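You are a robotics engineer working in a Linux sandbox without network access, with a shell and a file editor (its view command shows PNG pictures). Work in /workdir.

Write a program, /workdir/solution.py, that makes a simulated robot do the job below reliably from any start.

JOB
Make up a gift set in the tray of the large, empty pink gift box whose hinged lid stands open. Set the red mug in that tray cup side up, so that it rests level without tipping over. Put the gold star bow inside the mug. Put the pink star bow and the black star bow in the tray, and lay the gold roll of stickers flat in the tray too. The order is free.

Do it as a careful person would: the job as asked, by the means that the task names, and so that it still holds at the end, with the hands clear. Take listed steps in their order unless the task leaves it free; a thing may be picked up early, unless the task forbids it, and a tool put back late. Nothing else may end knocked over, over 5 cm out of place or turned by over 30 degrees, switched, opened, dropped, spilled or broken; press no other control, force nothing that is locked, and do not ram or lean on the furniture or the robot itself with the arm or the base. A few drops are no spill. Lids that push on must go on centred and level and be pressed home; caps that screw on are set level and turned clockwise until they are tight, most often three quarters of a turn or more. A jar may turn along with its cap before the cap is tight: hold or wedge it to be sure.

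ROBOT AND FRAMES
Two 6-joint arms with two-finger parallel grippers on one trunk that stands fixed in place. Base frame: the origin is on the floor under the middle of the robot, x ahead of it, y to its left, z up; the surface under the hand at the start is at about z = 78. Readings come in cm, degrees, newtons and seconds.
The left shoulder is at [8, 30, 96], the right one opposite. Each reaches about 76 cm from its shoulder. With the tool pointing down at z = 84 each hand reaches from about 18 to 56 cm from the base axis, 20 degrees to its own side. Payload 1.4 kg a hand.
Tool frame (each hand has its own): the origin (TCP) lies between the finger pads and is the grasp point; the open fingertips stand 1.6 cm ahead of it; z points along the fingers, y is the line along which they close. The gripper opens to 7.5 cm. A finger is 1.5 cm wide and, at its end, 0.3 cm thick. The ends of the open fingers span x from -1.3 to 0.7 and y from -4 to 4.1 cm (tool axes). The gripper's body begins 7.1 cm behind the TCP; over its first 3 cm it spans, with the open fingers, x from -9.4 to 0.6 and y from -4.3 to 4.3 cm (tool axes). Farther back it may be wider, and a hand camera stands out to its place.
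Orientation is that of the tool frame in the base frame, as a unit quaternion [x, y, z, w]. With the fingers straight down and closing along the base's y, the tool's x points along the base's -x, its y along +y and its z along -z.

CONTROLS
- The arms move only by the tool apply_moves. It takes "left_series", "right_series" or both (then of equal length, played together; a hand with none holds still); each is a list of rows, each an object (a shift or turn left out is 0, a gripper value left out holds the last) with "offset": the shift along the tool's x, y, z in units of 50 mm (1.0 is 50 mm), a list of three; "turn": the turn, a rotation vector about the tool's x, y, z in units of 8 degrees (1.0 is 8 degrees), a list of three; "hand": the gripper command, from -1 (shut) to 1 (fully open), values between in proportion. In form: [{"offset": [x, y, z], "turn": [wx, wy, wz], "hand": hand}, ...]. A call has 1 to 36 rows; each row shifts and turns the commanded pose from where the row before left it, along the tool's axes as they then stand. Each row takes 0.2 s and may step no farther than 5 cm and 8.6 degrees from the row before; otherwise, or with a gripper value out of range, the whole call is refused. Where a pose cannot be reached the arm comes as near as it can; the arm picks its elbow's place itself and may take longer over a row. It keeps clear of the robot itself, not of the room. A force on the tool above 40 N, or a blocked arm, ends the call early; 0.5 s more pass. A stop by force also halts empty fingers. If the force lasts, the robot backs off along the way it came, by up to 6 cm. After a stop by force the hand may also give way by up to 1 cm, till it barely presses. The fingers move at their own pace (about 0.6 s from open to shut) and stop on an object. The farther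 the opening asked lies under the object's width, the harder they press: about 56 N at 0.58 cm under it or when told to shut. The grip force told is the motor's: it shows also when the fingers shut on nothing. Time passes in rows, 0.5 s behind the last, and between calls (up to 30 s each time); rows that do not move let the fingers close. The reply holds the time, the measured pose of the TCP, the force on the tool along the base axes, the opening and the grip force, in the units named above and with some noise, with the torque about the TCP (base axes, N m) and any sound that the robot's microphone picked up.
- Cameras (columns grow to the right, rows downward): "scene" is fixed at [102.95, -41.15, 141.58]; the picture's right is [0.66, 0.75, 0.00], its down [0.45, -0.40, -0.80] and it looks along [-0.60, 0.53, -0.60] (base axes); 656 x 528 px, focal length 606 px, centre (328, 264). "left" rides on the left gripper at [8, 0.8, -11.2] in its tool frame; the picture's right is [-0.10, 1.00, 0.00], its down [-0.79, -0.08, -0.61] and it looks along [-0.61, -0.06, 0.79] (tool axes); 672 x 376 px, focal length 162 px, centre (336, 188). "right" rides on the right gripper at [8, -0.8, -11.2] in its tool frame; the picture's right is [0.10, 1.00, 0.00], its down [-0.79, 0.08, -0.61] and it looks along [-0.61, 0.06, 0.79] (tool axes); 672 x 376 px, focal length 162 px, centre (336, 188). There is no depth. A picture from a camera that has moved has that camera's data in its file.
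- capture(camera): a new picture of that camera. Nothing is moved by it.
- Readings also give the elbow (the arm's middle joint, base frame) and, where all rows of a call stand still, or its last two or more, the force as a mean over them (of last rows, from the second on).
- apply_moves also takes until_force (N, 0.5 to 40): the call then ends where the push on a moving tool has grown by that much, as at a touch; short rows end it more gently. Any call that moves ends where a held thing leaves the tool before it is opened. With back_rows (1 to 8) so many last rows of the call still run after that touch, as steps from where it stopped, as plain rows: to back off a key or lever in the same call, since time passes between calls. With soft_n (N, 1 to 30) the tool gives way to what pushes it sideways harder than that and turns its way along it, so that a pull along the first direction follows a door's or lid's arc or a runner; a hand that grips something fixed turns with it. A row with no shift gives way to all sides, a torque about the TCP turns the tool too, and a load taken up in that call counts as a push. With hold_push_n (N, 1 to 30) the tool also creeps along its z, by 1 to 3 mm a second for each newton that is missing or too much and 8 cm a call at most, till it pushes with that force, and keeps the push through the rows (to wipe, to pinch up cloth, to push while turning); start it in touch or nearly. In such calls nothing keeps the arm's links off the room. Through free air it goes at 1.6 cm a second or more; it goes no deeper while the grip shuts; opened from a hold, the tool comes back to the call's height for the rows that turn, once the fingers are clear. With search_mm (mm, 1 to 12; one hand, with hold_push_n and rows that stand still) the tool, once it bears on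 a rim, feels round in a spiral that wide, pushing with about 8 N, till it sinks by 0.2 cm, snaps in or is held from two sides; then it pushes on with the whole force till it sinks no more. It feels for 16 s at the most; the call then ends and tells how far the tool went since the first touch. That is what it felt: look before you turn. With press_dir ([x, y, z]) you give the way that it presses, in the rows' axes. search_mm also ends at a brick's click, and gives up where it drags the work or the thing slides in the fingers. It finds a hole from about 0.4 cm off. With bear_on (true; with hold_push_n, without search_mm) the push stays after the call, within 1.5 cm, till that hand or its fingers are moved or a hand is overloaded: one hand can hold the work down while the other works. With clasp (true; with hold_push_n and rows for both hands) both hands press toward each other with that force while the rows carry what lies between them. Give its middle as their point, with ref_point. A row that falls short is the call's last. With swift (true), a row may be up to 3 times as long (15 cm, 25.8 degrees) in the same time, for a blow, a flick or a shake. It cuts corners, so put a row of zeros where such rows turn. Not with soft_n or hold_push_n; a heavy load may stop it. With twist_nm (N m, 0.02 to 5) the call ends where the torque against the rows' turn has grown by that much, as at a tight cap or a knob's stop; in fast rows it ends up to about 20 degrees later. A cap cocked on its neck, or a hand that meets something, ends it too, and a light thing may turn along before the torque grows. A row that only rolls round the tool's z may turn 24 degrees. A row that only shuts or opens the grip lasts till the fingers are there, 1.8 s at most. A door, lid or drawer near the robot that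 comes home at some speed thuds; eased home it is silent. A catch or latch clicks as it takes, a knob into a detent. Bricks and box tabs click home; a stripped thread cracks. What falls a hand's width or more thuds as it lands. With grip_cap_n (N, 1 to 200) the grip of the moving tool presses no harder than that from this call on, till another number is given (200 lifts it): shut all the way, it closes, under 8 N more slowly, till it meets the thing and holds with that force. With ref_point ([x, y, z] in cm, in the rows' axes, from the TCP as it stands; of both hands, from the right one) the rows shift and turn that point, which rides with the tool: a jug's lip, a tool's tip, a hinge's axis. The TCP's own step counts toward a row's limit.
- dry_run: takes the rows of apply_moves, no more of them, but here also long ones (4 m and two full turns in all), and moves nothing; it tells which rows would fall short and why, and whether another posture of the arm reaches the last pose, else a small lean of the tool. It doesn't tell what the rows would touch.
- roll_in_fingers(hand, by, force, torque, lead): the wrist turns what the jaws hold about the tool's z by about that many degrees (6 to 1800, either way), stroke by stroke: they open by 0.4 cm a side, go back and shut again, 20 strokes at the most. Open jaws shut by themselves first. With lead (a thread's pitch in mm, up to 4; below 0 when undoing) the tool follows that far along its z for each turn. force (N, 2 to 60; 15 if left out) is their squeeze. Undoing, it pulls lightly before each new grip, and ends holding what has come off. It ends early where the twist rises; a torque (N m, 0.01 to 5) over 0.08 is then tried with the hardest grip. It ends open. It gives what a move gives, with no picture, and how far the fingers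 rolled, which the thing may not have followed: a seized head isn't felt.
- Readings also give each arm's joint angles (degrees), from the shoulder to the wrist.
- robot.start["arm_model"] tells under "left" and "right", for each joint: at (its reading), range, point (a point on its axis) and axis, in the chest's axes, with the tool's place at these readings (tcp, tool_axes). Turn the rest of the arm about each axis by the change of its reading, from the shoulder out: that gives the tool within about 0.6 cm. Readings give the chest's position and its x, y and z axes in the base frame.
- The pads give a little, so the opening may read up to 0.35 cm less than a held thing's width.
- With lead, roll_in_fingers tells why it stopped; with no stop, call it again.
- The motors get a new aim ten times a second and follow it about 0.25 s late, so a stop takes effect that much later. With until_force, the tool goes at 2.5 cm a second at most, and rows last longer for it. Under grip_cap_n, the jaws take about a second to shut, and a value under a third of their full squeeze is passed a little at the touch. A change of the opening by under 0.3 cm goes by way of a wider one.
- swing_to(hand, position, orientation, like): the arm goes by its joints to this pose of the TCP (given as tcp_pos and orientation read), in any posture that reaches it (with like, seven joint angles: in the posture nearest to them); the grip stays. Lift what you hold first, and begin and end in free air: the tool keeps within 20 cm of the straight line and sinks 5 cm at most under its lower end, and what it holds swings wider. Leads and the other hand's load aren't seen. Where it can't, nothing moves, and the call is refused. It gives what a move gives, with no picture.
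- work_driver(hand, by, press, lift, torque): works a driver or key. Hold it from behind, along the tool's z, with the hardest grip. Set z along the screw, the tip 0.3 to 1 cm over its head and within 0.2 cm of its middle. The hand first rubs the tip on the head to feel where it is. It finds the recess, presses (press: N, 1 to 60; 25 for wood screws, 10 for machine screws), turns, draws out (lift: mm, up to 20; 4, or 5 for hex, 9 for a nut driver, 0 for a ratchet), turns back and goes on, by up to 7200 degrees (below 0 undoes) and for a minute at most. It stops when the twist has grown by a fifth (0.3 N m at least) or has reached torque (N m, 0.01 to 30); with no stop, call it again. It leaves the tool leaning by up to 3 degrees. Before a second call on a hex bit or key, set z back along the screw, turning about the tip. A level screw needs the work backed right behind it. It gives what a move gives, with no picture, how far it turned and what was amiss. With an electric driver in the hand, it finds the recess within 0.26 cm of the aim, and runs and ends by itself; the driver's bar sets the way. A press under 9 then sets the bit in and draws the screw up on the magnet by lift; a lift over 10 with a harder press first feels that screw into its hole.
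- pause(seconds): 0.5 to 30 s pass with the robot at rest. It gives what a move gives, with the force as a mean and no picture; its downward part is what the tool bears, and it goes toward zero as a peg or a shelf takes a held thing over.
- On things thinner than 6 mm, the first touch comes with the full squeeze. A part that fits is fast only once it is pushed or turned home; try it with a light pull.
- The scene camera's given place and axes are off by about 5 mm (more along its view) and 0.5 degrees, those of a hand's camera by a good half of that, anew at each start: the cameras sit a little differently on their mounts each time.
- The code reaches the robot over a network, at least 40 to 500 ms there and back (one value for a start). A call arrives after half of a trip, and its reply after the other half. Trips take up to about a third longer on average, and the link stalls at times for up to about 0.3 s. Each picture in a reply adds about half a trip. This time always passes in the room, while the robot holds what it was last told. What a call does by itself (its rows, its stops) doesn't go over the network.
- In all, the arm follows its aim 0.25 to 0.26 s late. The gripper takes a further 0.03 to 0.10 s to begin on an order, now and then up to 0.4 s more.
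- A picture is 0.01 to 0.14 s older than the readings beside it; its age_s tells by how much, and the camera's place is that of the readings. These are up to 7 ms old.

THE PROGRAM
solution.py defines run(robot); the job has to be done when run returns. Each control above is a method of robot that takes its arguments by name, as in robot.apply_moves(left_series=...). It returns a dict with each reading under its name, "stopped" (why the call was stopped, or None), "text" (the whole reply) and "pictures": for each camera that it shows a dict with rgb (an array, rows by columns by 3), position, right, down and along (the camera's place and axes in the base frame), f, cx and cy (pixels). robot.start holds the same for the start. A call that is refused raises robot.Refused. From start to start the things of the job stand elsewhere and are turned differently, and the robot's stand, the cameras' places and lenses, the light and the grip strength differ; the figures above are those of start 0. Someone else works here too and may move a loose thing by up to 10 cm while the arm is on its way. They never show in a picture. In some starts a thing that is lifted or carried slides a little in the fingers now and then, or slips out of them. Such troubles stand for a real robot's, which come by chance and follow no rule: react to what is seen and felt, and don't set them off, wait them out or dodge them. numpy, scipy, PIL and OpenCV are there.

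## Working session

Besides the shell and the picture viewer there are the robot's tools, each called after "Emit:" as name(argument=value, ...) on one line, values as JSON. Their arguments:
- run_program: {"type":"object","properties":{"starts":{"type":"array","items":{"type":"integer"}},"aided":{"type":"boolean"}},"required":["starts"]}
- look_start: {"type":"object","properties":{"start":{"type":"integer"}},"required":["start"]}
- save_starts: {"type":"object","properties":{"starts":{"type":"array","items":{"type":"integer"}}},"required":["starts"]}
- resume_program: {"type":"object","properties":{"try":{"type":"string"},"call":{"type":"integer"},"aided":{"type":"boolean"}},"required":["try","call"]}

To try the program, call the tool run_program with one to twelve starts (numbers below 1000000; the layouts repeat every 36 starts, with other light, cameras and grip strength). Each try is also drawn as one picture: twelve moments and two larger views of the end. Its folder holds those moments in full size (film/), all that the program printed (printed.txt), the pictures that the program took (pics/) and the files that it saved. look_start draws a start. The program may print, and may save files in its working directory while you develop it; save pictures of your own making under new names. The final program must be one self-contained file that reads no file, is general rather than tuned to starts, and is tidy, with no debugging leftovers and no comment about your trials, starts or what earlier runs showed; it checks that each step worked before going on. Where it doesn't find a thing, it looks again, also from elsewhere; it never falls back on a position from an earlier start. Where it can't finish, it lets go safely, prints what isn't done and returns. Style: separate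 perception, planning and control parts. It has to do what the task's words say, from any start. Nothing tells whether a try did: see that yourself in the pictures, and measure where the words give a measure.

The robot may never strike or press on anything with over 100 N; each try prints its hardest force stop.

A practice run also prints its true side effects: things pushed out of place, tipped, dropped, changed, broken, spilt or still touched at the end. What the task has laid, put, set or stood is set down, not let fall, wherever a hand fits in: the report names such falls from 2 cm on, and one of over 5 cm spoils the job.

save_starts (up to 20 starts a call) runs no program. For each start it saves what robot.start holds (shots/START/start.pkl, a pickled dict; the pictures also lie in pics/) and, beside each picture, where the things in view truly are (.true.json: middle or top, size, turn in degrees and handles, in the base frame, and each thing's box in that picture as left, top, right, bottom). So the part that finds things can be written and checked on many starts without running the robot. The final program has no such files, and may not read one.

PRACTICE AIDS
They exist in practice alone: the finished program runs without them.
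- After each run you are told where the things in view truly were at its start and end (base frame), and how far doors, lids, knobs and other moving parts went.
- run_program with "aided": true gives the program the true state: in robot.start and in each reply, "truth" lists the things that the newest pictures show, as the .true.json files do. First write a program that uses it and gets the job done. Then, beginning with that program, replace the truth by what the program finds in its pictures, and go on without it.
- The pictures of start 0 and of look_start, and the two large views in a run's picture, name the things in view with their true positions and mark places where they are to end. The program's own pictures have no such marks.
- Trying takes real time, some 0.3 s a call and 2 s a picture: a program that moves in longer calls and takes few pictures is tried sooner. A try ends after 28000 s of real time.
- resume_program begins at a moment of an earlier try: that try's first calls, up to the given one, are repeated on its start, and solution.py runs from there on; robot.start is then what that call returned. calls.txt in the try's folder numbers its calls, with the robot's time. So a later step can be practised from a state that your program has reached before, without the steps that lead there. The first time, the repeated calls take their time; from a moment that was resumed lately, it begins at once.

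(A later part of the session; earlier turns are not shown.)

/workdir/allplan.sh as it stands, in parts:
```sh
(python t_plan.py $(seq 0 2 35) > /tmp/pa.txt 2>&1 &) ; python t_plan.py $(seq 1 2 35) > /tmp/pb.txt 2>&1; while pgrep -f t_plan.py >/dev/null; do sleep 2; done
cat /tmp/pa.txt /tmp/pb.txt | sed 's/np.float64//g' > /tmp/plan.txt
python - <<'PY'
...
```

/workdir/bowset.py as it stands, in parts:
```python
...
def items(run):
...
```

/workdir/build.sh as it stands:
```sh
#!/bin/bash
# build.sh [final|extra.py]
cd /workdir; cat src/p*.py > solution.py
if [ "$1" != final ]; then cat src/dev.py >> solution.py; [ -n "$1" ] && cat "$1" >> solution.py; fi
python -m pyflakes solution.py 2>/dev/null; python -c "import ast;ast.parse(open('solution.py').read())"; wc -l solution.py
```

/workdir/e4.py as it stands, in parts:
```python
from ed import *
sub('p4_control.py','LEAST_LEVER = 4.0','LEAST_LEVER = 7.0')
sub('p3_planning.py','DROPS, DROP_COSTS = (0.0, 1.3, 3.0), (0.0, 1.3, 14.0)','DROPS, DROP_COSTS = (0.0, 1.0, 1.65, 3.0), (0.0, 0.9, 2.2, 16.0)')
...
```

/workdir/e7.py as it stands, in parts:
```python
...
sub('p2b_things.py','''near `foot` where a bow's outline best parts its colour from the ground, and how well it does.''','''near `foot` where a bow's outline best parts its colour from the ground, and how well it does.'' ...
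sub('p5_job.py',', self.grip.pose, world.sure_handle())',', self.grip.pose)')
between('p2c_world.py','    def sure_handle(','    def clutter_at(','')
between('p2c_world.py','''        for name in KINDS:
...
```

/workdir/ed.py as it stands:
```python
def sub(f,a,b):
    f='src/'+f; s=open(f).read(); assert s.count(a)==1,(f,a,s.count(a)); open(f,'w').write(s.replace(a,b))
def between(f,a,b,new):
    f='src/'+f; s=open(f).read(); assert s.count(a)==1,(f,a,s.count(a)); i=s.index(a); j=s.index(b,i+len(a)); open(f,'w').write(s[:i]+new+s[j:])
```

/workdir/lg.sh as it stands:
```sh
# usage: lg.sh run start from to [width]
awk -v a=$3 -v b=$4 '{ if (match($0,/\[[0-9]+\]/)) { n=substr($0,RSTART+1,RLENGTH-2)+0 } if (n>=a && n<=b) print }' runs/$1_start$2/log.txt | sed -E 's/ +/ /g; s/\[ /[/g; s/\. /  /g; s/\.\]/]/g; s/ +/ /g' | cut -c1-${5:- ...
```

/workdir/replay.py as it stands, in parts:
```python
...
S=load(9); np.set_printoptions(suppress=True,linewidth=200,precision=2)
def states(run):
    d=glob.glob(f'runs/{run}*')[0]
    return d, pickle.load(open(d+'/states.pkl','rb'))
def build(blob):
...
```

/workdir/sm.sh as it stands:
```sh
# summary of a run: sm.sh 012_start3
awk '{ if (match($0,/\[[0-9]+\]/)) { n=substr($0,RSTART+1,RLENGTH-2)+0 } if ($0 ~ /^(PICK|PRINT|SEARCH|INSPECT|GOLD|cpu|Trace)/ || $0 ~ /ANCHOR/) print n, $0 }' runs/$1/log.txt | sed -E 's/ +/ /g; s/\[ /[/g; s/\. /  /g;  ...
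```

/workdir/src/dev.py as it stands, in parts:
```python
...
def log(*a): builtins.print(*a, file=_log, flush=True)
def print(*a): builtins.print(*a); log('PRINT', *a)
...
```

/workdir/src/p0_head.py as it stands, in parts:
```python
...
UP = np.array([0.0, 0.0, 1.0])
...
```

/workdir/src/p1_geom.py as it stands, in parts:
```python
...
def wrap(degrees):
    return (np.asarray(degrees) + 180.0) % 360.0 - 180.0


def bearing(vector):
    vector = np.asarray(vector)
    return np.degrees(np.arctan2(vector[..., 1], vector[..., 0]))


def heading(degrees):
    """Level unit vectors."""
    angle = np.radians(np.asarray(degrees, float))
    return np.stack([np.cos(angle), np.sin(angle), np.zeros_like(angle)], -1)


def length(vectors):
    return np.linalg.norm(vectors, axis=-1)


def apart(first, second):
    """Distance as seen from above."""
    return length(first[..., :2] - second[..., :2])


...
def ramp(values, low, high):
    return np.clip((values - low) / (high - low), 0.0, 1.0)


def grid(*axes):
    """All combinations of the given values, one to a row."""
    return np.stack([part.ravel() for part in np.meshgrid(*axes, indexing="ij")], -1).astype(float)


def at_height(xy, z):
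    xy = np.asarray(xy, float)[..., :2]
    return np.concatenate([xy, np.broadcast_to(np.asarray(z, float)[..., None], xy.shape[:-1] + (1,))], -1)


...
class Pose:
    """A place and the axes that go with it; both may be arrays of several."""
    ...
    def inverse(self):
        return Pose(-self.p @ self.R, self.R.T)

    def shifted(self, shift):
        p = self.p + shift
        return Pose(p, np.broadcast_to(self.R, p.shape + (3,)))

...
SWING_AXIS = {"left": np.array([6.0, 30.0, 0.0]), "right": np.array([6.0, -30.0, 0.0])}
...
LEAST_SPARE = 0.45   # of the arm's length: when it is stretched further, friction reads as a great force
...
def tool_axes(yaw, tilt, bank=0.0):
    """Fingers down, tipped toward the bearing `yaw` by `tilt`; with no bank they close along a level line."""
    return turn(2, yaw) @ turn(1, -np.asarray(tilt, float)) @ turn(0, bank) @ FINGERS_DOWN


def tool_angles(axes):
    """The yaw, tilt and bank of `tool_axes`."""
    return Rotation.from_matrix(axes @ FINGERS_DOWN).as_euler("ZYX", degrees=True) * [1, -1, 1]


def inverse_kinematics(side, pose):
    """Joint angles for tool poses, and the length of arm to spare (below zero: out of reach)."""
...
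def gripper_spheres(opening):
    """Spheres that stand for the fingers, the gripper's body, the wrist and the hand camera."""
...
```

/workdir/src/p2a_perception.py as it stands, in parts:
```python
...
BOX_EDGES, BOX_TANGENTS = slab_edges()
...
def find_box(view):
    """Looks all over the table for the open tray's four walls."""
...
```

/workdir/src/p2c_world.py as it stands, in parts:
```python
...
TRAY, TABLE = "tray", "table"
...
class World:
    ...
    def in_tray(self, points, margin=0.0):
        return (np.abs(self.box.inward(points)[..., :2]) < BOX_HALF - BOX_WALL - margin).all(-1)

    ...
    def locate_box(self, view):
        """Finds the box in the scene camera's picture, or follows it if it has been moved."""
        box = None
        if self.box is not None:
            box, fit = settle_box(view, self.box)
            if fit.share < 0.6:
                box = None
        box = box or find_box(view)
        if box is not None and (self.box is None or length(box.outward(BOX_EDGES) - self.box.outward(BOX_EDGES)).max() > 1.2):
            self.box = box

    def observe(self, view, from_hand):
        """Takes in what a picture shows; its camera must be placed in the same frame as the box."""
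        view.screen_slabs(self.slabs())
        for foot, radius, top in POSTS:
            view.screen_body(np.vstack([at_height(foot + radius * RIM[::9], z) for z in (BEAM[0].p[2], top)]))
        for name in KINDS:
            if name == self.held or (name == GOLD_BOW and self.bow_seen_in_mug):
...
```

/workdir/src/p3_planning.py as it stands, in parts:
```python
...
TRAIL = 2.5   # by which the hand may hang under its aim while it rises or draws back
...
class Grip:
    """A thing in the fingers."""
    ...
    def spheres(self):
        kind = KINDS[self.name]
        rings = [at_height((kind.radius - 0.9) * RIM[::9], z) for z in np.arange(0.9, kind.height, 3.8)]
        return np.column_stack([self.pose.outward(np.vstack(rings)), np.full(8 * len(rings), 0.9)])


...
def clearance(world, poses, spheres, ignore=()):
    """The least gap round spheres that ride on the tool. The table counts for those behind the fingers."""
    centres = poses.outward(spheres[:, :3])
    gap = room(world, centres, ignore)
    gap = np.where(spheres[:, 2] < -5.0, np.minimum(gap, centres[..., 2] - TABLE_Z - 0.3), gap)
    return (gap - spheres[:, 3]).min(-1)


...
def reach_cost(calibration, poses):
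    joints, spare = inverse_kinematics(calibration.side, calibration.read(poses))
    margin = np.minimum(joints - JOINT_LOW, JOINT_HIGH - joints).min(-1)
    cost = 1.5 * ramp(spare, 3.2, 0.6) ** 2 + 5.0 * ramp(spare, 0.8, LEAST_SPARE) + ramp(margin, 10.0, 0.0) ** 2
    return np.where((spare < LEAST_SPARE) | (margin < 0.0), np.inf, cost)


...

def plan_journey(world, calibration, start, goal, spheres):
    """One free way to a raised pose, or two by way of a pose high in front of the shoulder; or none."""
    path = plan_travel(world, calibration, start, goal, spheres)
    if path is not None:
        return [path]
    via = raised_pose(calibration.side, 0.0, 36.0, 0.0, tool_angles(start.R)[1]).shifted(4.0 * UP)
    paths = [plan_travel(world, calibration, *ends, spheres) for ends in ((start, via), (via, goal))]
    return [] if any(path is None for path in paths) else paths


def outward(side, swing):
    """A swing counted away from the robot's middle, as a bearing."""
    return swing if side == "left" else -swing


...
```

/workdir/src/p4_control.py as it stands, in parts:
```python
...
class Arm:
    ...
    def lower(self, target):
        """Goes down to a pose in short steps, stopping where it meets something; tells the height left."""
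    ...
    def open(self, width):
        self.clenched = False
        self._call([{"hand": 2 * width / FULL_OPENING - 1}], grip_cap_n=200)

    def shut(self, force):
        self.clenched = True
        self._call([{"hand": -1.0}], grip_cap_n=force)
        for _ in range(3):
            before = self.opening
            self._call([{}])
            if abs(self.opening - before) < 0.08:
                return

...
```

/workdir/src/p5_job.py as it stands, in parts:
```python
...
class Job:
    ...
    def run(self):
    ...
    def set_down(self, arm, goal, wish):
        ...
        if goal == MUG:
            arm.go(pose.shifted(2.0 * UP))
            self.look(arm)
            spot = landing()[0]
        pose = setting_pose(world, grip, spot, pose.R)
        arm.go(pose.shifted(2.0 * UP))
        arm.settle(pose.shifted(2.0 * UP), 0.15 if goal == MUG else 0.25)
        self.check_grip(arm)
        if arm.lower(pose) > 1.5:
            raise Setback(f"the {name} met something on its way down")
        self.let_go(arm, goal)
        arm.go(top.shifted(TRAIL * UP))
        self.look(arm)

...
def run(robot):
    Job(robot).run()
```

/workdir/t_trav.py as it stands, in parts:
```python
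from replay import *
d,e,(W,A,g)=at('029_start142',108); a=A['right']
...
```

Emit:
run_program(starts=[142,219,225,231,233,237,246,220], aided=true)

```text
start 142: the program ran to its end; ended at 752 s after 469 calls; force stops 0; side effects: book large was pushed out of place; picture: runs/031_start142/film.png
truly, at the start (base frame, cm): mug middle [65.9, 8.3, 82.7], turned 75.0 degrees; pink large magnetic gift box tray top [67.0, -19.0, 78.2], turned -92.0 degrees; star bow middle [39.2, 26.3, 78.9], turned -105.0 degrees; star bow middle [29.1, 11.9, 78.9], turned -103.0 degrees; star bow middle [29.0, 20.8, 78.9], turned -172.0 degrees; seal sticker roll middle [34.3, -27.4, 79.5], turned -105.0 degrees; cord offcut middle [36.9, -37.0, 78.2]; black rag middle [37.4, -13.0, 78.2]; ribbon spool middle [58.0, 49.0, 79.4], turned -164.0 degrees; large magnetic gift box middle [67.0, -19.0, 81.5], turned -92.0 degrees; sliding gift box middle [56.0, 65.0, 80.2], turned -180.0 degrees; gold magnetic gift box ribbon tab middle [75.8, 15.0, 79.3], turned to 0.0 degrees (shut -150.0, open 150.0); pink sliding gift box ribbon tab middle [78.4, 39.0, 80.3], turned to -0.0 degrees (shut -150.0, open 150.0); gold magnetic gift box lid middle [80.8, 15.0, 82.9], turned to -0.0 degrees (shut 0.0, open 125.0); pink magnetic gift box ribbon tab middle [68.3, 63.0, 79.6], turned to 0.0 degrees (shut -150.0, open 150.0)
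truly, at the end (base frame, cm): mug middle [60.1, -15.3, 84.3], turned 51.0 degrees; pink large magnetic gift box tray top [67.2, -25.0, 78.2], turned -84.0 degrees; star bow middle [64.4, -34.6, 79.2], turned 170.0 degrees; star bow middle [64.9, -16.6, 79.2], turned 131.0 degrees; seal sticker roll middle [63.3, -25.5, 79.8], turned -71.0 degrees; cord offcut middle [36.9, -37.0, 78.2]; sliding gift box middle [56.0, 65.0, 80.2], turned -180.0 degrees; ribbon spool middle [58.0, 49.0, 79.4], turned -164.0 degrees; smoothing block middle [56.0, 82.0, 79.1], turned -100.0 degrees; pink magnetic gift box ribbon tab middle [68.3, 63.0, 79.6], turned to 0.0 degrees (shut -150.0, open 150.0)
truly, parts that move: gold magnetic gift box ribbon tab turns from -150 (shut) to 150 (open) degrees: 0 at the start, 0 to 0 on the way, 0 at the end; pink sliding gift box ribbon tab turns from -150 (shut) to 150 (open) degrees: -0 at the start, -0 to -0 on the way, -0 at the end; gold magnetic gift box lid turns from 0 (shut) to 125 (open) degrees: -0 at the start, -0 to -0 on the way, -0 at the end; pink magnetic gift box ribbon tab turns from -150 (shut) to 150 (open) degrees: 0 at the start, 0 to 0 on the way, 0 at the end; pink large magnetic gift box lid turns from 0 (shut) to 125 (open) degrees: 125 at the start, 125 to 125 on the way, 125 at the end; pink sliding gift box drawer slides from 0 (shut) to 100 (open) mm: -0 at the start, -0 to -0 on the way, -0 at the end; pink large magnetic gift box ribbon tab turns from -150 (shut) to 150 (open) degrees: -124.6 at the start, -125.3 to -124.6 on the way, -125.2 at the end; pink magnetic gift box lid turns from 0 (shut) to 125 (open) degrees: -0 at the start, -0 to -0 on the way, -0 at the end
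Setback: the fingers did not get the pink star bow
Setback: the red mug met something on its way down
Setback: the red mug met something on its way down
Not done: red mug

start 219: the program ran to its end; ended at 292 s after 205 calls; force stops 0; side effects: none; picture: runs/031_start219/film.png
truly, at the start (base frame, cm): mug middle [74.0, 13.6, 82.7], turned -168.0 degrees; pink large magnetic gift box tray top [77.0, -14.0, 78.2], turned -92.0 degrees; star bow middle [48.6, 20.0, 78.9], turned 79.0 degrees; star bow middle [49.0, 7.2, 78.9], turned -103.0 degrees; star bow middle [36.9, 20.1, 78.9], turned 146.0 degrees; seal sticker roll middle [43.4, -21.8, 79.5], turned 170.0 degrees; cord offcut middle [46.9, -32.0, 78.2]; black rag middle [47.4, -8.0, 78.2]; ribbon spool middle [68.0, 54.0, 79.4], turned -164.0 degrees; large magnetic gift box middle [77.0, -14.0, 81.5], turned -92.0 degrees
truly, at the end (base frame, cm): mug middle [73.2, -4.8, 83.0], turned 44.0 degrees; pink large magnetic gift box tray top [76.9, -14.0, 78.2], turned -92.0 degrees; star bow middle [70.6, -20.3, 79.2], turned -135.0 degrees; star bow middle [73.0, -25.8, 79.2], turned 70.0 degrees; seal sticker roll middle [74.4, -14.1, 79.8], turned 171.0 degrees; cord offcut middle [46.9, -32.0, 78.2]; ribbon spool middle [68.0, 54.0, 79.4], turned -164.0 degrees
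truly, parts that move: gold magnetic gift box lid turns from 0 (shut) to 125 (open) degrees: -0 at the start, -0 to -0 on the way, -0 at the end; gold magnetic gift box ribbon tab turns from -150 (shut) to 150 (open) degrees: 0 at the start, 0 to 0 on the way, 0 at the end; pink sliding gift box ribbon tab turns from -150 (shut) to 150 (open) degrees: -0 at the start, -0 to -0 on the way, -0 at the end; pink large magnetic gift box lid turns from 0 (shut) to 125 (open) degrees: 125 at the start, 125 to 125 on the way, 125 at the end; pink sliding gift box drawer slides from 0 (shut) to 100 (open) mm: -0 at the start, -0 to -0 on the way, -0 at the end; pink large magnetic gift box ribbon tab turns from -150 (shut) to 150 (open) degrees: -124.6 at the start, -125.2 to -124.6 on the way, -125.1 at the end
The gift set is made up.

start 225: the program ran to its end; ended at 302 s after 216 calls; force stops 0; side effects: none; picture: runs/031_start225/film.png
truly, at the start (base frame, cm): mug middle [68.2, 11.4, 82.7], turned -12.0 degrees; pink large magnetic gift box tray top [77.0, -24.0, 78.2], turned -92.0 degrees; star bow middle [48.2, 26.7, 78.9], turned -3.0 degrees; star bow middle [47.2, 1.4, 78.9], turned 101.0 degrees; star bow middle [35.8, 20.6, 78.9], turned 178.0 degrees; seal sticker roll middle [49.4, -32.3, 79.5], turned -128.0 degrees; cord offcut middle [46.9, -42.0, 78.2]; black rag middle [47.4, -18.0, 78.2]; ribbon spool middle [68.0, 44.0, 79.4], turned -164.0 degrees; large magnetic gift box middle [77.0, -24.0, 81.5], turned -92.0 degrees; sliding gift box middle [66.0, 60.0, 80.2], turned -180.0 degrees
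truly, at the end (base frame, cm): mug middle [71.9, -12.1, 83.0], turned -4.0 degrees; pink large magnetic gift box tray top [77.0, -24.0, 78.2], turned -92.0 degrees; star bow middle [74.8, -20.0, 79.2], turned 94.0 degrees; star bow middle [72.5, -27.3, 79.2], turned 121.0 degrees; seal sticker roll middle [72.7, -34.9, 79.8], turned -149.0 degrees; cord offcut middle [46.9, -42.0, 78.2]; sliding gift box middle [66.0, 60.0, 80.2], turned -180.0 degrees; ribbon spool middle [68.0, 44.0, 79.4], turned -164.0 degrees
truly, parts that move: gold magnetic gift box ribbon tab turns from -150 (shut) to 150 (open) degrees: 0 at the start, 0 to 0 on the way, 0 at the end; pink magnetic gift box ribbon tab turns from -150 (shut) to 150 (open) degrees: 0 at the start, 0 to 0 on the way, 0 at the end; pink sliding gift box ribbon tab turns from -150 (shut) to 150 (open) degrees: -0 at the start, -0 to -0 on the way, -0 at the end; gold magnetic gift box lid turns from 0 (shut) to 125 (open) degrees: -0 at the start, -0 to -0 on the way, -0 at the end; pink sliding gift box drawer slides from 0 (shut) to 100 (open) mm: -0 at the start, -0 to -0 on the way, -0 at the end; pink large magnetic gift box lid turns from 0 (shut) to 125 (open) degrees: 125 at the start, 125 to 125 on the way, 125 at the end; pink large magnetic gift box ribbon tab turns from -150 (shut) to 150 (open) degrees: -124.6 at the start, -124.8 to -124.6 on the way, -124.8 at the end
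Setback: the gold star bow is not where it was
The gift set is made up.

start 231: the program ran to its end; ended at 243 s after 159 calls; force stops 0; side effects: none; picture: runs/031_start231/film.png
truly, at the start (base frame, cm): mug middle [73.2, -15.2, 82.7], turned 154.0 degrees; pink large magnetic gift box tray top [77.0, -44.0, 78.2], turned -92.0 degrees; star bow middle [51.9, 4.3, 78.9], turned -41.0 degrees; star bow middle [55.9, -16.9, 78.9], turned 94.0 degrees; star bow middle [36.9, -23.7, 78.9], turned 21.0 degrees; seal sticker roll middle [47.6, -52.0, 79.5], turned -65.0 degrees; black rag middle [47.4, -38.0, 78.2]; sliding gift box middle [66.0, 40.0, 80.2], turned -180.0 degrees; ribbon spool middle [68.0, 24.0, 79.4], turned -164.0 degrees; cord offcut middle [46.9, -62.0, 78.2]; smoothing block middle [66.0, 57.0, 79.1], turned -100.0 degrees; pink magnetic gift box ribbon tab middle [78.3, 38.0, 79.6], turned to 0.0 degrees (shut -150.0, open 150.0); large magnetic gift box middle [77.0, -44.0, 81.5], turned -92.0 degrees
truly, at the end (base frame, cm): mug middle [69.7, -53.5, 83.0], turned 123.0 degrees; pink large magnetic gift box tray top [77.0, -44.0, 78.2], turned -92.0 degrees; star bow middle [70.4, -54.3, 81.4], turned -131.0 degrees; star bow middle [71.3, -37.2, 79.2], turned 71.0 degrees; star bow middle [74.8, -31.8, 79.2], turned 7.0 degrees; seal sticker roll middle [72.7, -45.1, 79.8], turned -30.0 degrees; cord offcut middle [46.9, -62.0, 78.2]; black rag middle [47.4, -38.0, 78.2]; smoothing block middle [66.0, 57.0, 79.1], turned -100.0 degrees; sliding gift box middle [66.0, 40.0, 80.2], turned -180.0 degrees
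truly, parts that move: pink magnetic gift box ribbon tab turns from -150 (shut) to 150 (open) degrees: 0 at the start, 0 to 0 on the way, 0 at the end; gold magnetic gift box ribbon tab turns from -150 (shut) to 150 (open) degrees: 0 at the start, 0 to 0 on the way, 0 at the end; pink sliding gift box ribbon tab turns from -150 (shut) to 150 (open) degrees: -0 at the start, -0 to -0 on the way, -0 at the end; gold magnetic gift box lid turns from 0 (shut) to 125 (open) degrees: -0 at the start, -0 to -0 on the way, -0 at the end; pink large magnetic gift box lid turns from 0 (shut) to 125 (open) degrees: 125 at the start, 125 to 125 on the way, 125 at the end; pink sliding gift box drawer slides from 0 (shut) to 100 (open) mm: -0 at the start, -0 to -0 on the way, -0 at the end; pink large magnetic gift box ribbon tab turns from -150 (shut) to 150 (open) degrees: -124.6 at the start, -124.6 to -124.6 on the way, -124.6 at the end
The gift set is made up.

start 233: the program ran to its end; ended at 270 s after 195 calls; force stops 0; side effects: none; picture: runs/031_start233/film.png
truly, at the start (base frame, cm): mug middle [70.3, 26.0, 82.7], turned 47.0 degrees; pink large magnetic gift box tray top [77.0, -14.0, 78.2], turned -92.0 degrees; star bow middle [54.6, 25.4, 78.9], turned 136.0 degrees; star bow middle [51.1, 5.6, 78.9], turned 65.0 degrees; star bow middle [43.6, 16.7, 78.9], turned -7.0 degrees; seal sticker roll middle [47.8, -24.5, 79.5], turned 38.0 degrees; cord offcut middle [46.9, -32.0, 78.2]; black rag middle [47.4, -8.0, 78.2]; ribbon spool middle [68.0, 54.0, 79.4], turned -164.0 degrees; large magnetic gift box middle [77.0, -14.0, 81.5], turned -92.0 degrees
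truly, at the end (base frame, cm): mug middle [71.7, -3.5, 83.0], turned -8.0 degrees; pink large magnetic gift box tray top [77.0, -14.0, 78.2], turned -92.0 degrees; star bow middle [73.5, -25.9, 79.2], turned 10.0 degrees; star bow middle [72.2, -18.7, 79.2], turned -48.0 degrees; seal sticker roll middle [72.8, -11.1, 79.8], turned 27.0 degrees; cord offcut middle [46.9, -32.0, 78.2]; ribbon spool middle [68.0, 54.0, 79.4], turned -164.0 degrees; sliding gift box middle [66.0, 70.0, 80.2], turned -180.0 degrees
truly, parts that move: gold magnetic gift box lid turns from 0 (shut) to 125 (open) degrees: -0 at the start, -0 to -0 on the way, -0 at the end; pink sliding gift box ribbon tab turns from -150 (shut) to 150 (open) degrees: -0 at the start, -0 to -0 on the way, -0 at the end; pink sliding gift box drawer slides from 0 (shut) to 100 (open) mm: -0 at the start, -0 to -0 on the way, -0 at the end; pink large magnetic gift box lid turns from 0 (shut) to 125 (open) degrees: 125 at the start, 125 to 125 on the way, 125 at the end; pink large magnetic gift box ribbon tab turns from -150 (shut) to 150 (open) degrees: -124.6 at the start, -124.9 to -124.6 on the way, -124.9 at the end; gold magnetic gift box ribbon tab turns from -150 (shut) to 150 (open) degrees: 0 at the start, 0 to 0 on the way, 0 at the end
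The gift set is made up.

start 237: the program ran to its end; ended at 298 s after 213 calls; force stops 0; side effects: none; picture: runs/031_start237/film.png
truly, at the start (base frame, cm): mug middle [65.6, 19.9, 82.7], turned -158.0 degrees; pink large magnetic gift box tray top [77.0, -14.0, 78.2], turned -92.0 degrees; star bow middle [49.4, 38.6, 78.9], turned 42.0 degrees; star bow middle [54.1, 10.6, 78.9], turned -24.0 degrees; star bow middle [34.8, 11.6, 78.9], turned -61.0 degrees; seal sticker roll middle [45.1, -23.3, 79.5], turned -67.0 degrees; cord offcut middle [46.9, -32.0, 78.2]; black rag middle [47.4, -8.0, 78.2]; ribbon spool middle [68.0, 54.0, 79.4], turned -164.0 degrees; large magnetic gift box middle [77.0, -14.0, 81.5], turned -92.0 degrees
truly, at the end (base frame, cm): mug middle [70.0, -7.5, 83.0], turned 87.0 degrees; pink large magnetic gift box tray top [77.0, -14.0, 78.2], turned -92.0 degrees; star bow middle [69.9, -7.9, 81.4], turned -1.0 degrees; star bow middle [74.2, -26.3, 79.2], turned -82.0 degrees; star bow middle [71.2, -20.6, 79.2], turned -108.0 degrees; seal sticker roll middle [74.5, -15.3, 79.8], turned -45.0 degrees; cord offcut middle [46.9, -32.0, 78.2]; ribbon spool middle [68.0, 54.0, 79.4], turned -164.0 degrees; sliding gift box middle [66.0, 70.0, 80.2], turned -180.0 degrees
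truly, parts that move: gold magnetic gift box ribbon tab turns from -150 (shut) to 150 (open) degrees: 0 at the start, 0 to 0 on the way, 0 at the end; pink magnetic gift box ribbon tab turns from -150 (shut) to 150 (open) degrees: 0 at the start, 0 to 0 on the way, 0 at the end; gold magnetic gift box lid turns from 0 (shut) to 125 (open) degrees: -0 at the start, -0 to -0 on the way, -0 at the end; pink sliding gift box drawer slides from 0 (shut) to 100 (open) mm: -0 at the start, -0 to -0 on the way, -0 at the end; pink sliding gift box ribbon tab turns from -150 (shut) to 150 (open) degrees: -0 at the start, -0 to -0 on the way, -0 at the end; pink large magnetic gift box lid turns from 0 (shut) to 125 (open) degrees: 125 at the start, 125 to 125 on the way, 125 at the end; pink large magnetic gift box ribbon tab turns from -150 (shut) to 150 (open) degrees: -124.6 at the start, -124.8 to -124.6 on the way, -124.8 at the end
The gift set is made up.

start 246: the program ran to its end; ended at 277 s after 199 calls; force stops 0; side effects: none; picture: runs/031_start246/film.png
truly, at the start (base frame, cm): mug middle [71.1, 20.7, 82.7], turned -151.0 degrees; pink large magnetic gift box tray top [77.0, -14.0, 78.2], turned -92.0 degrees; star bow middle [42.6, 27.2, 78.9], turned 63.0 degrees; star bow middle [47.5, 6.8, 78.9], turned 105.0 degrees; star bow middle [35.2, 13.1, 78.9], turned 102.0 degrees; seal sticker roll middle [53.3, -21.8, 79.5], turned 87.0 degrees; cord offcut middle [46.9, -32.0, 78.2]; black rag middle [47.4, -8.0, 78.2]; ribbon spool middle [68.0, 54.0, 79.4], turned -164.0 degrees; large magnetic gift box middle [77.0, -14.0, 81.5], turned -92.0 degrees
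truly, at the end (base frame, cm): mug middle [69.4, -5.0, 83.0], turned -145.0 degrees; pink large magnetic gift box tray top [76.5, -14.1, 78.2], turned -91.0 degrees; star bow middle [70.4, -26.1, 79.2], turned 48.0 degrees; star bow middle [73.2, -20.3, 79.2], turned 55.0 degrees; seal sticker roll middle [72.2, -12.8, 79.8], turned 92.0 degrees; cord offcut middle [46.9, -32.0, 78.2]; ribbon spool middle [68.0, 54.0, 79.4], turned -164.0 degrees; sliding gift box middle [66.0, 70.0, 80.2], turned -180.0 degrees
truly, parts that move: gold magnetic gift box lid turns from 0 (shut) to 125 (open) degrees: -0 at the start, -0 to -0 on the way, -0 at the end; pink sliding gift box drawer slides from 0 (shut) to 100 (open) mm: -0 at the start, -0 to -0 on the way, -0 at the end; pink sliding gift box ribbon tab turns from -150 (shut) to 150 (open) degrees: -0 at the start, -0 to -0 on the way, -0 at the end; pink large magnetic gift box lid turns from 0 (shut) to 125 (open) degrees: 125 at the start, 125 to 125 on the way, 125 at the end; pink large magnetic gift box ribbon tab turns from -150 (shut) to 150 (open) degrees: -124.6 at the start, -125.2 to -124.2 on the way, -124.2 at the end; gold magnetic gift box ribbon tab turns from -150 (shut) to 150 (open) degrees: 0 at the start, 0 to 0 on the way, 0 at the end; pink magnetic gift box ribbon tab turns from -150 (shut) to 150 (open) degrees: 0 at the start, 0 to 0 on the way, 0 at the end; pink magnetic gift box lid turns from 0 (shut) to 125 (open) degrees: -0 at the start, -0 to -0 on the way, -0 at the end
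The gift set is made up.

start 220: the program ran to its end; ended at 293 s after 183 calls; force stops 0; side effects: none; picture: runs/031_start220/film.png
truly, at the start (base frame, cm): mug middle [67.0, -20.1, 82.7], turned 64.0 degrees; pink large magnetic gift box tray top [51.6, -57.3, 78.2], turned -137.0 degrees; star bow middle [64.1, 3.0, 78.9], turned -150.0 degrees; star bow middle [58.0, -26.6, 78.9], turned -50.0 degrees; star bow middle [37.7, -14.2, 78.9], turned -1.0 degrees; seal sticker roll middle [26.7, -44.5, 79.5], turned 52.0 degrees; black rag middle [34.9, -32.1, 78.2]; cord offcut middle [17.6, -48.7, 78.2]; large magnetic gift box middle [51.6, -57.3, 81.5], turned -137.0 degrees
truly, at the end (base frame, cm): mug middle [42.3, -58.9, 83.0], turned 16.0 degrees; pink large magnetic gift box tray top [51.6, -57.3, 78.2], turned -137.0 degrees; star bow middle [40.0, -59.5, 79.9], turned 144.0 degrees; star bow middle [49.7, -68.2, 79.2], turned -114.0 degrees; star bow middle [53.3, -57.6, 79.2], turned -57.0 degrees; seal sticker roll middle [53.0, -48.3, 79.8], turned 47.0 degrees; cord offcut middle [17.6, -48.7, 78.2]; large magnetic gift box middle [51.6, -57.3, 81.5], turned -137.0 degrees; black rag middle [34.9, -32.1, 78.2]; pink large magnetic gift box lid middle [65.8, -72.5, 96.8], turned to 125.0 degrees (shut 0.0, open 125.0); pink large magnetic gift box ribbon tab middle [68.2, -75.0, 106.4], turned to -124.7 degrees (shut -150.0, open 150.0)
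truly, parts that move: pink large magnetic gift box lid turns from 0 (shut) to 125 (open) degrees: 125 at the start, 125 to 125 on the way, 125 at the end; pink large magnetic gift box ribbon tab turns from -150 (shut) to 150 (open) degrees: -124.6 at the start, -124.7 to -124.6 on the way, -124.7 at the end; gold magnetic gift box lid turns from 0 (shut) to 125 (open) degrees: -0 at the start, -0 to -0 on the way, -0 at the end; pink sliding gift box ribbon tab turns from -150 (shut) to 150 (open) degrees: -0 at the start, -0 to -0 on the way, -0 at the end; pink sliding gift box drawer slides from 0 (shut) to 100 (open) mm: -0 at the start, -0 to -0 on the way, -0 at the end; gold magnetic gift box ribbon tab turns from -150 (shut) to 150 (open) degrees: 0 at the start, 0 to 0 on the way, 0 at the end
The gift set is made up.
```

```bash
cd /workdir && ./sm.sh 031_start142 | uniq -f1 | head -30
```

```text
0 SEARCH ['gold roll of stickers'] set()
9 PICK gold star bow left [-8 40 0] rim 0 -> red mug [65.21 6.06 87.5 ] cost 1.5
43 PICK gold roll of stickers right [-17 35 0] rim 0 -> tray [63.18 -20.03 78.3 ] cost 1.1
73 PICK pink star bow right [60 30 0] rim 0 -> tray [62.2 -29.28 78.3 ] cost 0.9
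86 PRINT Setback: the fingers did not get the pink star bow
89 PICK pink star bow right [79 30 0] rim 0 -> tray [62.2 -29.28 78.3 ] cost 0.8
118 PICK black star bow right [65 40 -0] rim 0 -> tray [64.25 -10.79 79.3 ] cost 2.6
149 PICK red mug right [11 65 0] rim -1 -> tray [72.77 -25.35 78.3 ] cost 6.0
178 PRINT Setback: the red mug met something on its way down
196 PICK red mug right [-4 40 0] rim -1 -> tray [62.25 -37.52 78.3 ] cost 1.1
214 [214] ANCHOR moved [-0.27 0.05 -0.65] None
221 PRINT Setback: the red mug met something on its way down
238 PICK red mug right [40 40 0] rim -1 -> tray [60.28 -17.52 78.3 ] cost 1.6
269 INSPECT [] {'red mug', 'black star bow'}
275 SEARCH ['black star bow', 'red mug'] {'red mug', 'black star bow'}
323 SEARCH ['red mug'] {'red mug'}
463 [463] ANCHOR moved [0.18 0.28 0.51] None
468 PRINT Not done: red mug
468 cpu 130.24135171799998
```

View /workdir/runs/031_start142/film.png

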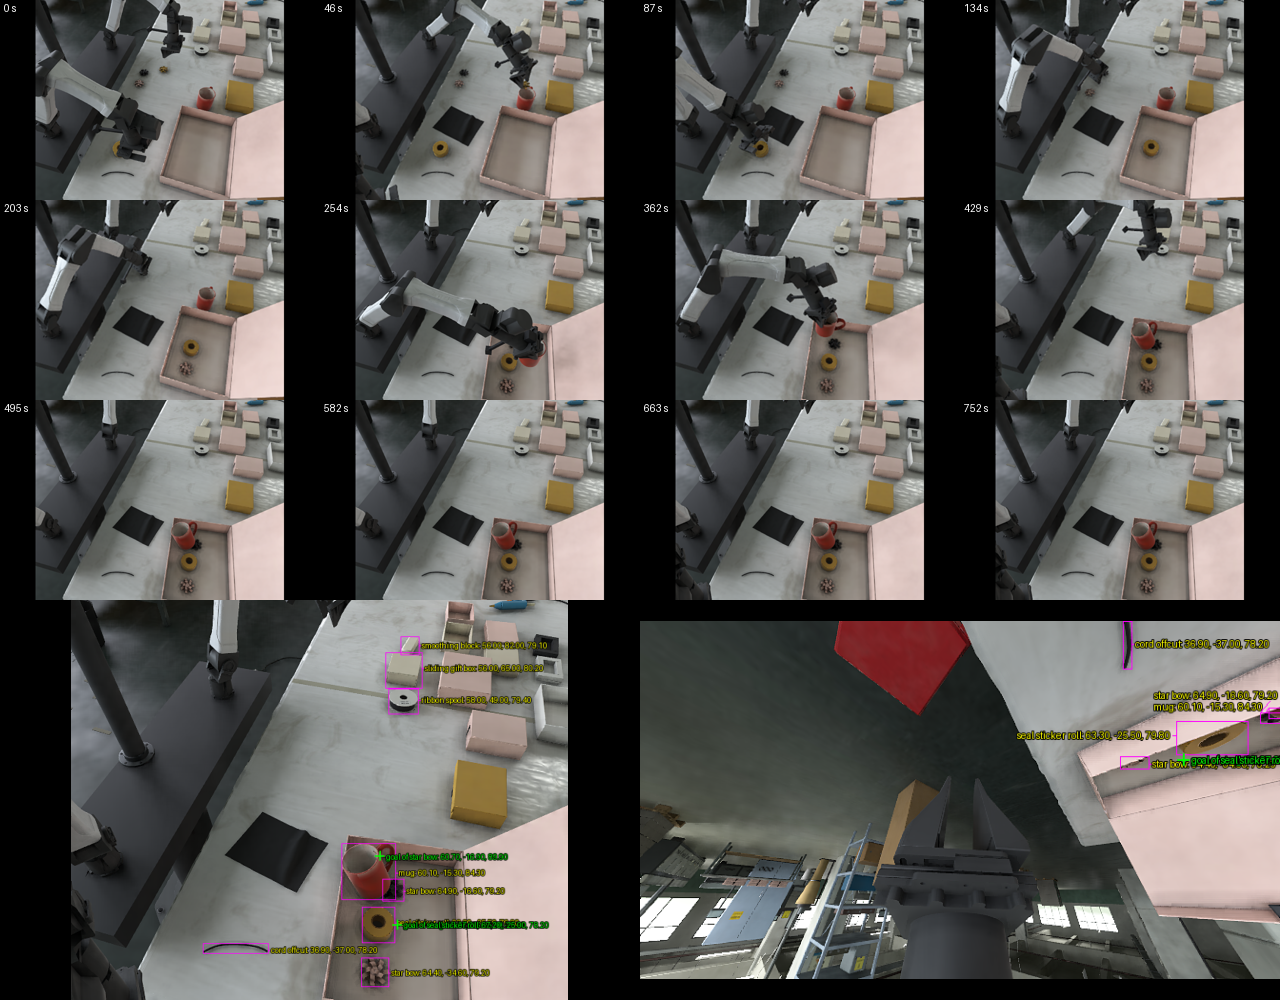

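```bash
cd /workdir && ./lg.sh 031 142 149 178 200 | grep -v "rows 1 at"
```

```text
LOOK [149] scene None | red mu[65.8 6 ] gold r[63.4 -20.2] pink s[62.4 -29.4] black [65 -11] h4
 truth mug[65.2 5.3 82.7] star[62.8 -29.4 79.2] star[65.1 -11.2 79.2] seal[63 -20.2 79.8]
PICK red mug right [11 65 0] rim -1 -> tray [72.77 -25.35 78.3 ] cost 6.0
 [151] t232.8 r rows 10 at [65.78 2 92.55] [9 66 1] lag [-0.06 -0.19 1.05] [-0.1 -1.8 1.7 -0.7 -0.2 -0.4] F [8 6 2] w 3.25 g 0.1 
LOOK [153] right True twist [-5.5 0.5 0.6] shift [-1.13 -0.85 1.25] | red mu[65.7 5.6] gold r[63.4 -20.2] pink s[62.4 -29.4] black [65 -11] h3
 truth mug[65.2 5.3 82.7] star[62.8 -29.4 79.2] star[65.1 -11.2 79.2] seal[63 -20.2 79.8]
LOOK [155] right True twist [-5.5 0.7 0.7] shift [-1.15 -0.8 1.35] | red mu[65.7 5.6] gold r[63.4 -20.2] pink s[62.4 -29.4] black [65 -11] h2
 truth mug[65.2 5.3 82.7]<tool [7.2 3.4 3.6]> star[62.8 -29.4 79.2] star[65.1 -11.2 79.2] seal[63 -20.2 79.8]
 settled 1 err [-0 0 -0.24] rot 0.1
 lowered 4 err [0.08 -0.08 0.15] rot 0.3
 [163] t244.4 r rows 7 at [65.4 1.62 88.28] [14 62 -3] lag [-0.48 -0.43 -1.53] [-0 1.4 -1.2 2.8 -0 0.6] F [-6 -4 -6] w 0.83 g 52.6 
 [164] t245.4 r rows 2 at [65.12 1.39 92.88] [14 62 -3] lag [-0.61 -0.46 -1.12] [-0 0.9 -1.3 3.5 0 0.6] F [2 1 -4] w 0.75 g 51.9 
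SET tray [72.77 -25.35 78.3 ]
LOOK [165] right True twist [-6.4 0.8 1.3] shift [-1.58 -0.59 1.75] grip [7.95 3.7 5.15] up [-0.07 0.01 1 ] | gold r[63.4 -20.2] pink s[62.4 -29.4] black [65 -11] h2
 truth mug[64.4 4.8 89.4]tilt5<tool [4 3.2 2.1]> star[62.8 -29.4 79.2] star[65.1 -11.2 79.2] seal[63 -20.2 79.8]
 [166] t251.9 r rows 20 at [70.24 -29.1 96.66] [5 58 -1] lag [-0.81 -0.07 0.1 ] [0.1 0.5 -2.9 4.8 -0.5 0.5] F [1 1 -3] w 0.72 g 52.0 
LOOK [168] right False twist [-6.4 0.8 1.3] shift [-1.58 -0.59 1.75] grip [7.95 3.7 5.15] up [0.04 0.01 1 ] | gold r[63.4 -20.2] pink s[62.4 -29.4] black [65 -11] h2
 truth mug[70.3 -20.7 93 ]tilt1 star[62.7 -29.3 79.2] star[65.2 -11.1 79.2] seal[63 -20.1 79.8]
LOOK [169] scene None grip [7.95 3.7 5.15] up | gold r[63.4 -20.2] pink s[62.4 -29.4] black [65 -11] h2
 truth mug[70 -26.3 91.8]tilt1 star[64.2 -35.8 79.2] star[64.3 -17.5 79.2] seal[63.3 -26.7 79.8]
LOOK [170] right True twist [-5.3 0.2 0.2] shift [-1.88 -0.91 1.22] grip [7.95 3.7 5.15] up [0.05 -0 1 ] | gold r[63.4 -20.2] pink s[62.4 -29.4] black [65 -11] h2
 truth mug[70 -26.3 91.8]tilt1<tool [4.1 3 2.6]> star[64.2 -35.8 79.2] star[64.3 -17.5 79.2] seal[63.3 -26.7 79.8]
 [171] t259.7 r rows 16 at [66.79 -37.48 97.45] [-3 59 -1] lag [-0.44 0.25 0.9 ] [0.4 -0.8 -1.2 2.7 -0.8 0.1] F [-14 2 -7] w 0.72 g 51.9 
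LOOK [173] right True twist [-5 0.7 0.2] shift [-0.88 -1.18 1.78] grip [7.95 3.7 5.15] up [0.02 0 1 ] | gold r[63.4 -20.2] pink s[62.4 -29.4] black [65 -11] h2
 truth mug[68 -34.7 93.2]tilt2<tool [4.2 3.2 2.6]> star[64.2 -35.8 79.2] star[64.3 -17.5 79.2] seal[63.3 -26.7 79.8]
 [174] t262.7 r rows 4 at [66.92 -37.87 91.19] [-3 59 -1] lag [-0.3 -0.13 1.44] [-0.1 -1.5 -1 3.1 -0.2 0.5] F [6 0 -2] w 0.71 g 52.0 
 settled 2 err [-0.06 -0.08 -0.2 ] rot 1.3
 lowered 2 err [-0.6 0.07 -1.95] rot 1.1
PRINT Setback: the red mug met something on its way down
RECOVER ['red mug'] {'pink star bow'}
```

```bash
cd /workdir && python - <<'E'
import re,glob
import numpy as np
out={}
for f in sorted(glob.glob('runs/0[123]*/log.txt')):
    if f[5:8] not in ('018','019','020','028','029','031'): continue
    name=ph=''
    for l in open(f):
        if l.startswith('PICK'): name=l.split()[2]; ph='pick'
        if l.startswith('SET'): ph='set'+l.split()[1][:3]
        m=re.match(r'\s+lowered \d+ err \[(.*?)\]',l)
        if m: out.setdefault((name,ph),[]).append(-float(m[1].split()[2]))
for k,v in out.items(): print(k,len(v),np.percentile(v,[0,10,50,90]).round(2),np.sort(v)[-6:])
E
grep -n "def plan_travel" -A32 src/p3_planning.py | head -5
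```

```text
('star', 'pick') 146 [-0.5  -0.08  0.01  0.11] [0.21 0.3  0.31 0.32 0.36 0.67]
('star', 'setred') 44 [-0.7  -0.2  -0.    0.09] [0.09 0.09 0.11 0.11 0.11 0.12]
('roll', 'pick') 49 [-0.18 -0.11 -0.02  0.06] [0.06 0.07 0.07 0.08 0.08 2.14]
('roll', 'settra') 44 [-0.63 -0.23 -0.03  0.08] [0.07 0.08 0.1  0.12 0.13 0.98]
('star', 'settra') 88 [-0.89 -0.26 -0.    0.13] [0.28 0.32 0.33 0.34 0.41 0.42]
('mug', 'pick') 58 [-0.26 -0.13 -0.    0.08] [0.08 0.1  0.1  0.1  0.11 0.11]
('mug', 'settra') 46 [-0.02  0.04  0.16  0.71] [0.5  0.92 0.95 1.41 1.72 1.95]
('mug', 'settab') 14 [-0.05 -0.03  0.06  0.56] [0.11 0.11 0.26 0.33 0.66 1.31]
('star', 'settab') 8 [-0.07 -0.04  0.06  0.17] [-0.02  0.04  0.07  0.1   0.11  0.32]
428:def plan_travel(world, calibration, start, goal, spheres):
429-    """A way from one raised pose to another that swings round the shoulder and rises as it must; or None."""
430-    axis = SWING_AXIS[calibration.side]
431-    ends = []
432-    for pose in (start, goal):
```

```bash
cd /workdir && python - <<'E'
import re
from ed import sub
s=open('src/p3_planning.py').read()
a=s.index('def plan_travel('); b=s.index('def plan_journey(')
s=s[:a]+'''def within_reach(side, poses):
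    """The poses, drawn toward the shoulder as far as is needed to reach them."""
    for _ in range(3):
        joints, spare = inverse_kinematics(side, poses)
        poses = poses.shifted(heading(joints[..., 0]) * np.minimum(spare - LEAST_SPARE - 0.01, 0.0)[..., None])
    return poses


def plan_travel(world, calibration, start, goal, spheres):
    """A way from one raised pose to another that swings round the shoulder and rises as it must; or None.

    It keeps its distance also where the hand hangs under it, and all the more the farther it is from its ends.
    """
    side, axis = calibration.side, SWING_AXIS[calibration.side]
    ends = []
    for pose in (start, goal):
        swing, (yaw, tilt, bank) = bearing(pose.p - axis), tool_angles(pose.R)
        ends.append([swing, apart(pose.p, axis), pose.p[2], wrap(yaw - swing), tilt, bank])
    progress = np.linspace(0.0, 1.0, 61)
    best, best_cost = None, np.inf
    for height, ease, pull in grid((0.0, 95.0, 98.0, 101.0), (0.1, 0.35), (0.0, 6.0, -6.0)):
        middle = np.minimum(ramp(progress, 0.0, ease), ramp(progress, 1.0, 1.0 - ease))
        along = ramp(progress, 0.1, 0.9) if height and ease < 0.2 else progress
        swing, radius, z, yaw, tilt, bank = (ends[0] + along[:, None] * np.subtract(ends[1], ends[0])).T
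        z = z + middle * np.maximum(height - z, 0.0)
        radius = radius - pull * np.sin(np.pi * along)
        path = Pose(at_height(axis + radius[:, None] * heading(swing), z), tool_axes(swing + yaw, tilt, bank))
        read = within_reach(side, calibration.read(path))
        path = Pose(read.p + calibration.shift, path.R)
        gap, low = (clearance(world, path.shifted(-drop * UP), spheres, (world.held,)) for drop in (0.0, TRAIL))
        if gap.min() < min(0.5, gap[0] - 0.1, gap[-1] - 0.1):
            continue
        gap = np.minimum(gap, low)
        wanted = np.minimum(gap[0] + 0.3 * apart(path.p, start.p), gap[-1] + 0.3 * apart(path.p, goal.p))
        cost = (10.0 * (np.minimum(wanted, 2.0) - gap).max() + 10.0 * (ramp(gap, 3.0, 0.0) ** 2).mean()
                + np.minimum(reach_cost(calibration, path[4:-4]), 20.0).mean()
                + 0.02 * length(np.diff(path.p, axis=0)).sum())
        if cost < best_cost:
            best, best_cost = path, cost
    return best


'''+s[b:]
open('src/p3_planning.py','w').write(s)
sub('p4_control.py','''        for _ in range(3):
            joints, spare = inverse_kinematics(self.side, aim)
            aim = aim.shifted(heading(joints[0]) * min(spare - LEAST_SPARE, 0.0))
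        return aim
''','''        return within_reach(self.side, aim)
''')
sub('p2c_world.py','''        box = box or find_box(view)
        if box is not None and (self.box is None or length(box.outward(BOX_EDGES) - self.box.outward(BOX_EDGES)).max() > 1.2):
            self.box = box
''','''        box = box or find_box(view)
        if self.box is None:
            self.box = box
        elif box is not None and length(box.outward(BOX_EDGES) - self.box.outward(BOX_EDGES)).max() > 1.2:
            for name, pose in self.things.items():
                if self.in_tray(pose.p):
                    self.things[name] = box @ self.box.inverse() @ pose
                    self.unseen.add(name)
            self.box = box
''')
sub('p5_job.py','''        if arm.lower(pose) > 1.5:''','''        if arm.lower(pose) > (1.2 if goal == TRAY else 1.5):''')
E
cat > t_trav2.py <<'E'
# replay every travel start found in the logs: look -> next look by the same hand
from replay import *
from multiprocessing import Pool
def work(run):
    d,st=states(run); out=[]
    prev={}
    for n,side,b,a,T in st:
        if side=='scene' or n==0: continue
        W,A,g=build(b); 
        if side in prev and S.apart(prev[side][0].p,A[side].pose.p)>8 and W.box is not None:
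            start,cal=prev[side]; goal=A[side].pose; sp=S.gripper_spheres(A[side].opening)
            if g is not None and W.held: sp=np.vstack([sp,S.Grip(W.held,side,g,0).spheres()])
            if start.p[2]>88:
                start=start.shifted(S.UP*(1.1 if run[:3]>='031' else 3.5))
                p=S.plan_travel(W,A[side].calibration,start,goal,sp)
                if p is None: out.append((run,n,W.held,None))
                else:
                    low=S.clearance(W,p.shifted(-2.5*S.UP),sp,(W.held,)); mid=(S.apart(p.p,start.p)>3)&(S.apart(p.p,goal.p)>3)
                    out.append((run,n,W.held,low[mid].min().round(1),low[0].round(1),low[-1].round(1),p.p[:,2].max().round(),S.reach_cost(A[side].calibration,p[4:-4]).max().round(1)))
        W,A,g=build(a); prev[side]=(A[side].pose,A[side].calibration)
    return out
if __name__=='__main__':
    runs=[r.split('/')[1] for p in sys.argv[1:] for r in sorted(glob.glob(f'runs/{p}*')) if os.path.exists(r+'/states.pkl')]
    R=sum(Pool(2).map(work,runs,1),[])
    print(len(R),'none:',[r for r in R if r[3] is None]); R=[r for r in R if r[3] is not None]
    print(np.percentile([r[3] for r in R],[0,5,10,25,50]), np.percentile([r[6] for r in R],[10,50,90]))
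    for r in sorted(R,key=lambda r:r[3])[:10]: print(*r)
    print('inf reach',[(r[0],r[1]) for r in R if not np.isfinite(r[7])][:12]); print([r for r in R if r[0]=='031_start142' and r[1]==168])
E
sed -i 's/^from replay import \*/from replay import *\nimport os/' t_trav2.py; time python t_trav2.py 031 020 | sed 's/np.float64//g'
```

```text
172 none: []
[1.7  2.91 3.   3.   3.  ] [ 94.  98. 101.]
020_start67 174 None 1.7 2.1 3.0 95.0 3.7
031_start142 226 red mug 2.5 2.1 3.0 101.0 0.4
031_start219 173 None 2.5 3.0 0.3 101.0 0.0
031_start220 143 None 2.5 3.0 1.0 98.0 0.0
020_start81 320 None 2.5 3.0 0.7 98.0 0.6
031_start220 52 None 2.7 2.5 3.0 98.0 0.0
031_start246 169 None 2.8 3.0 1.1 101.0 0.0
020_start68 178 None 2.8 3.0 0.0 101.0 0.0
020_start71 134 None 2.8 3.0 0.7 96.0 1.1
031_start142 48 None 3.0 3.0 3.0 99.0 0.0
inf reach [('031_start142', 275), ('020_start68', 75), ('020_start69', 79)]
[('031_start142', 168, 'red mug', (3.0), (3.0), (3.0), (101.0), (6.4))]
real	0m27.041s
user	0m47.441s
sys	0m0.386s
```

```bash
cd /workdir && ./build.sh
```

```text
2164 solution.py
```

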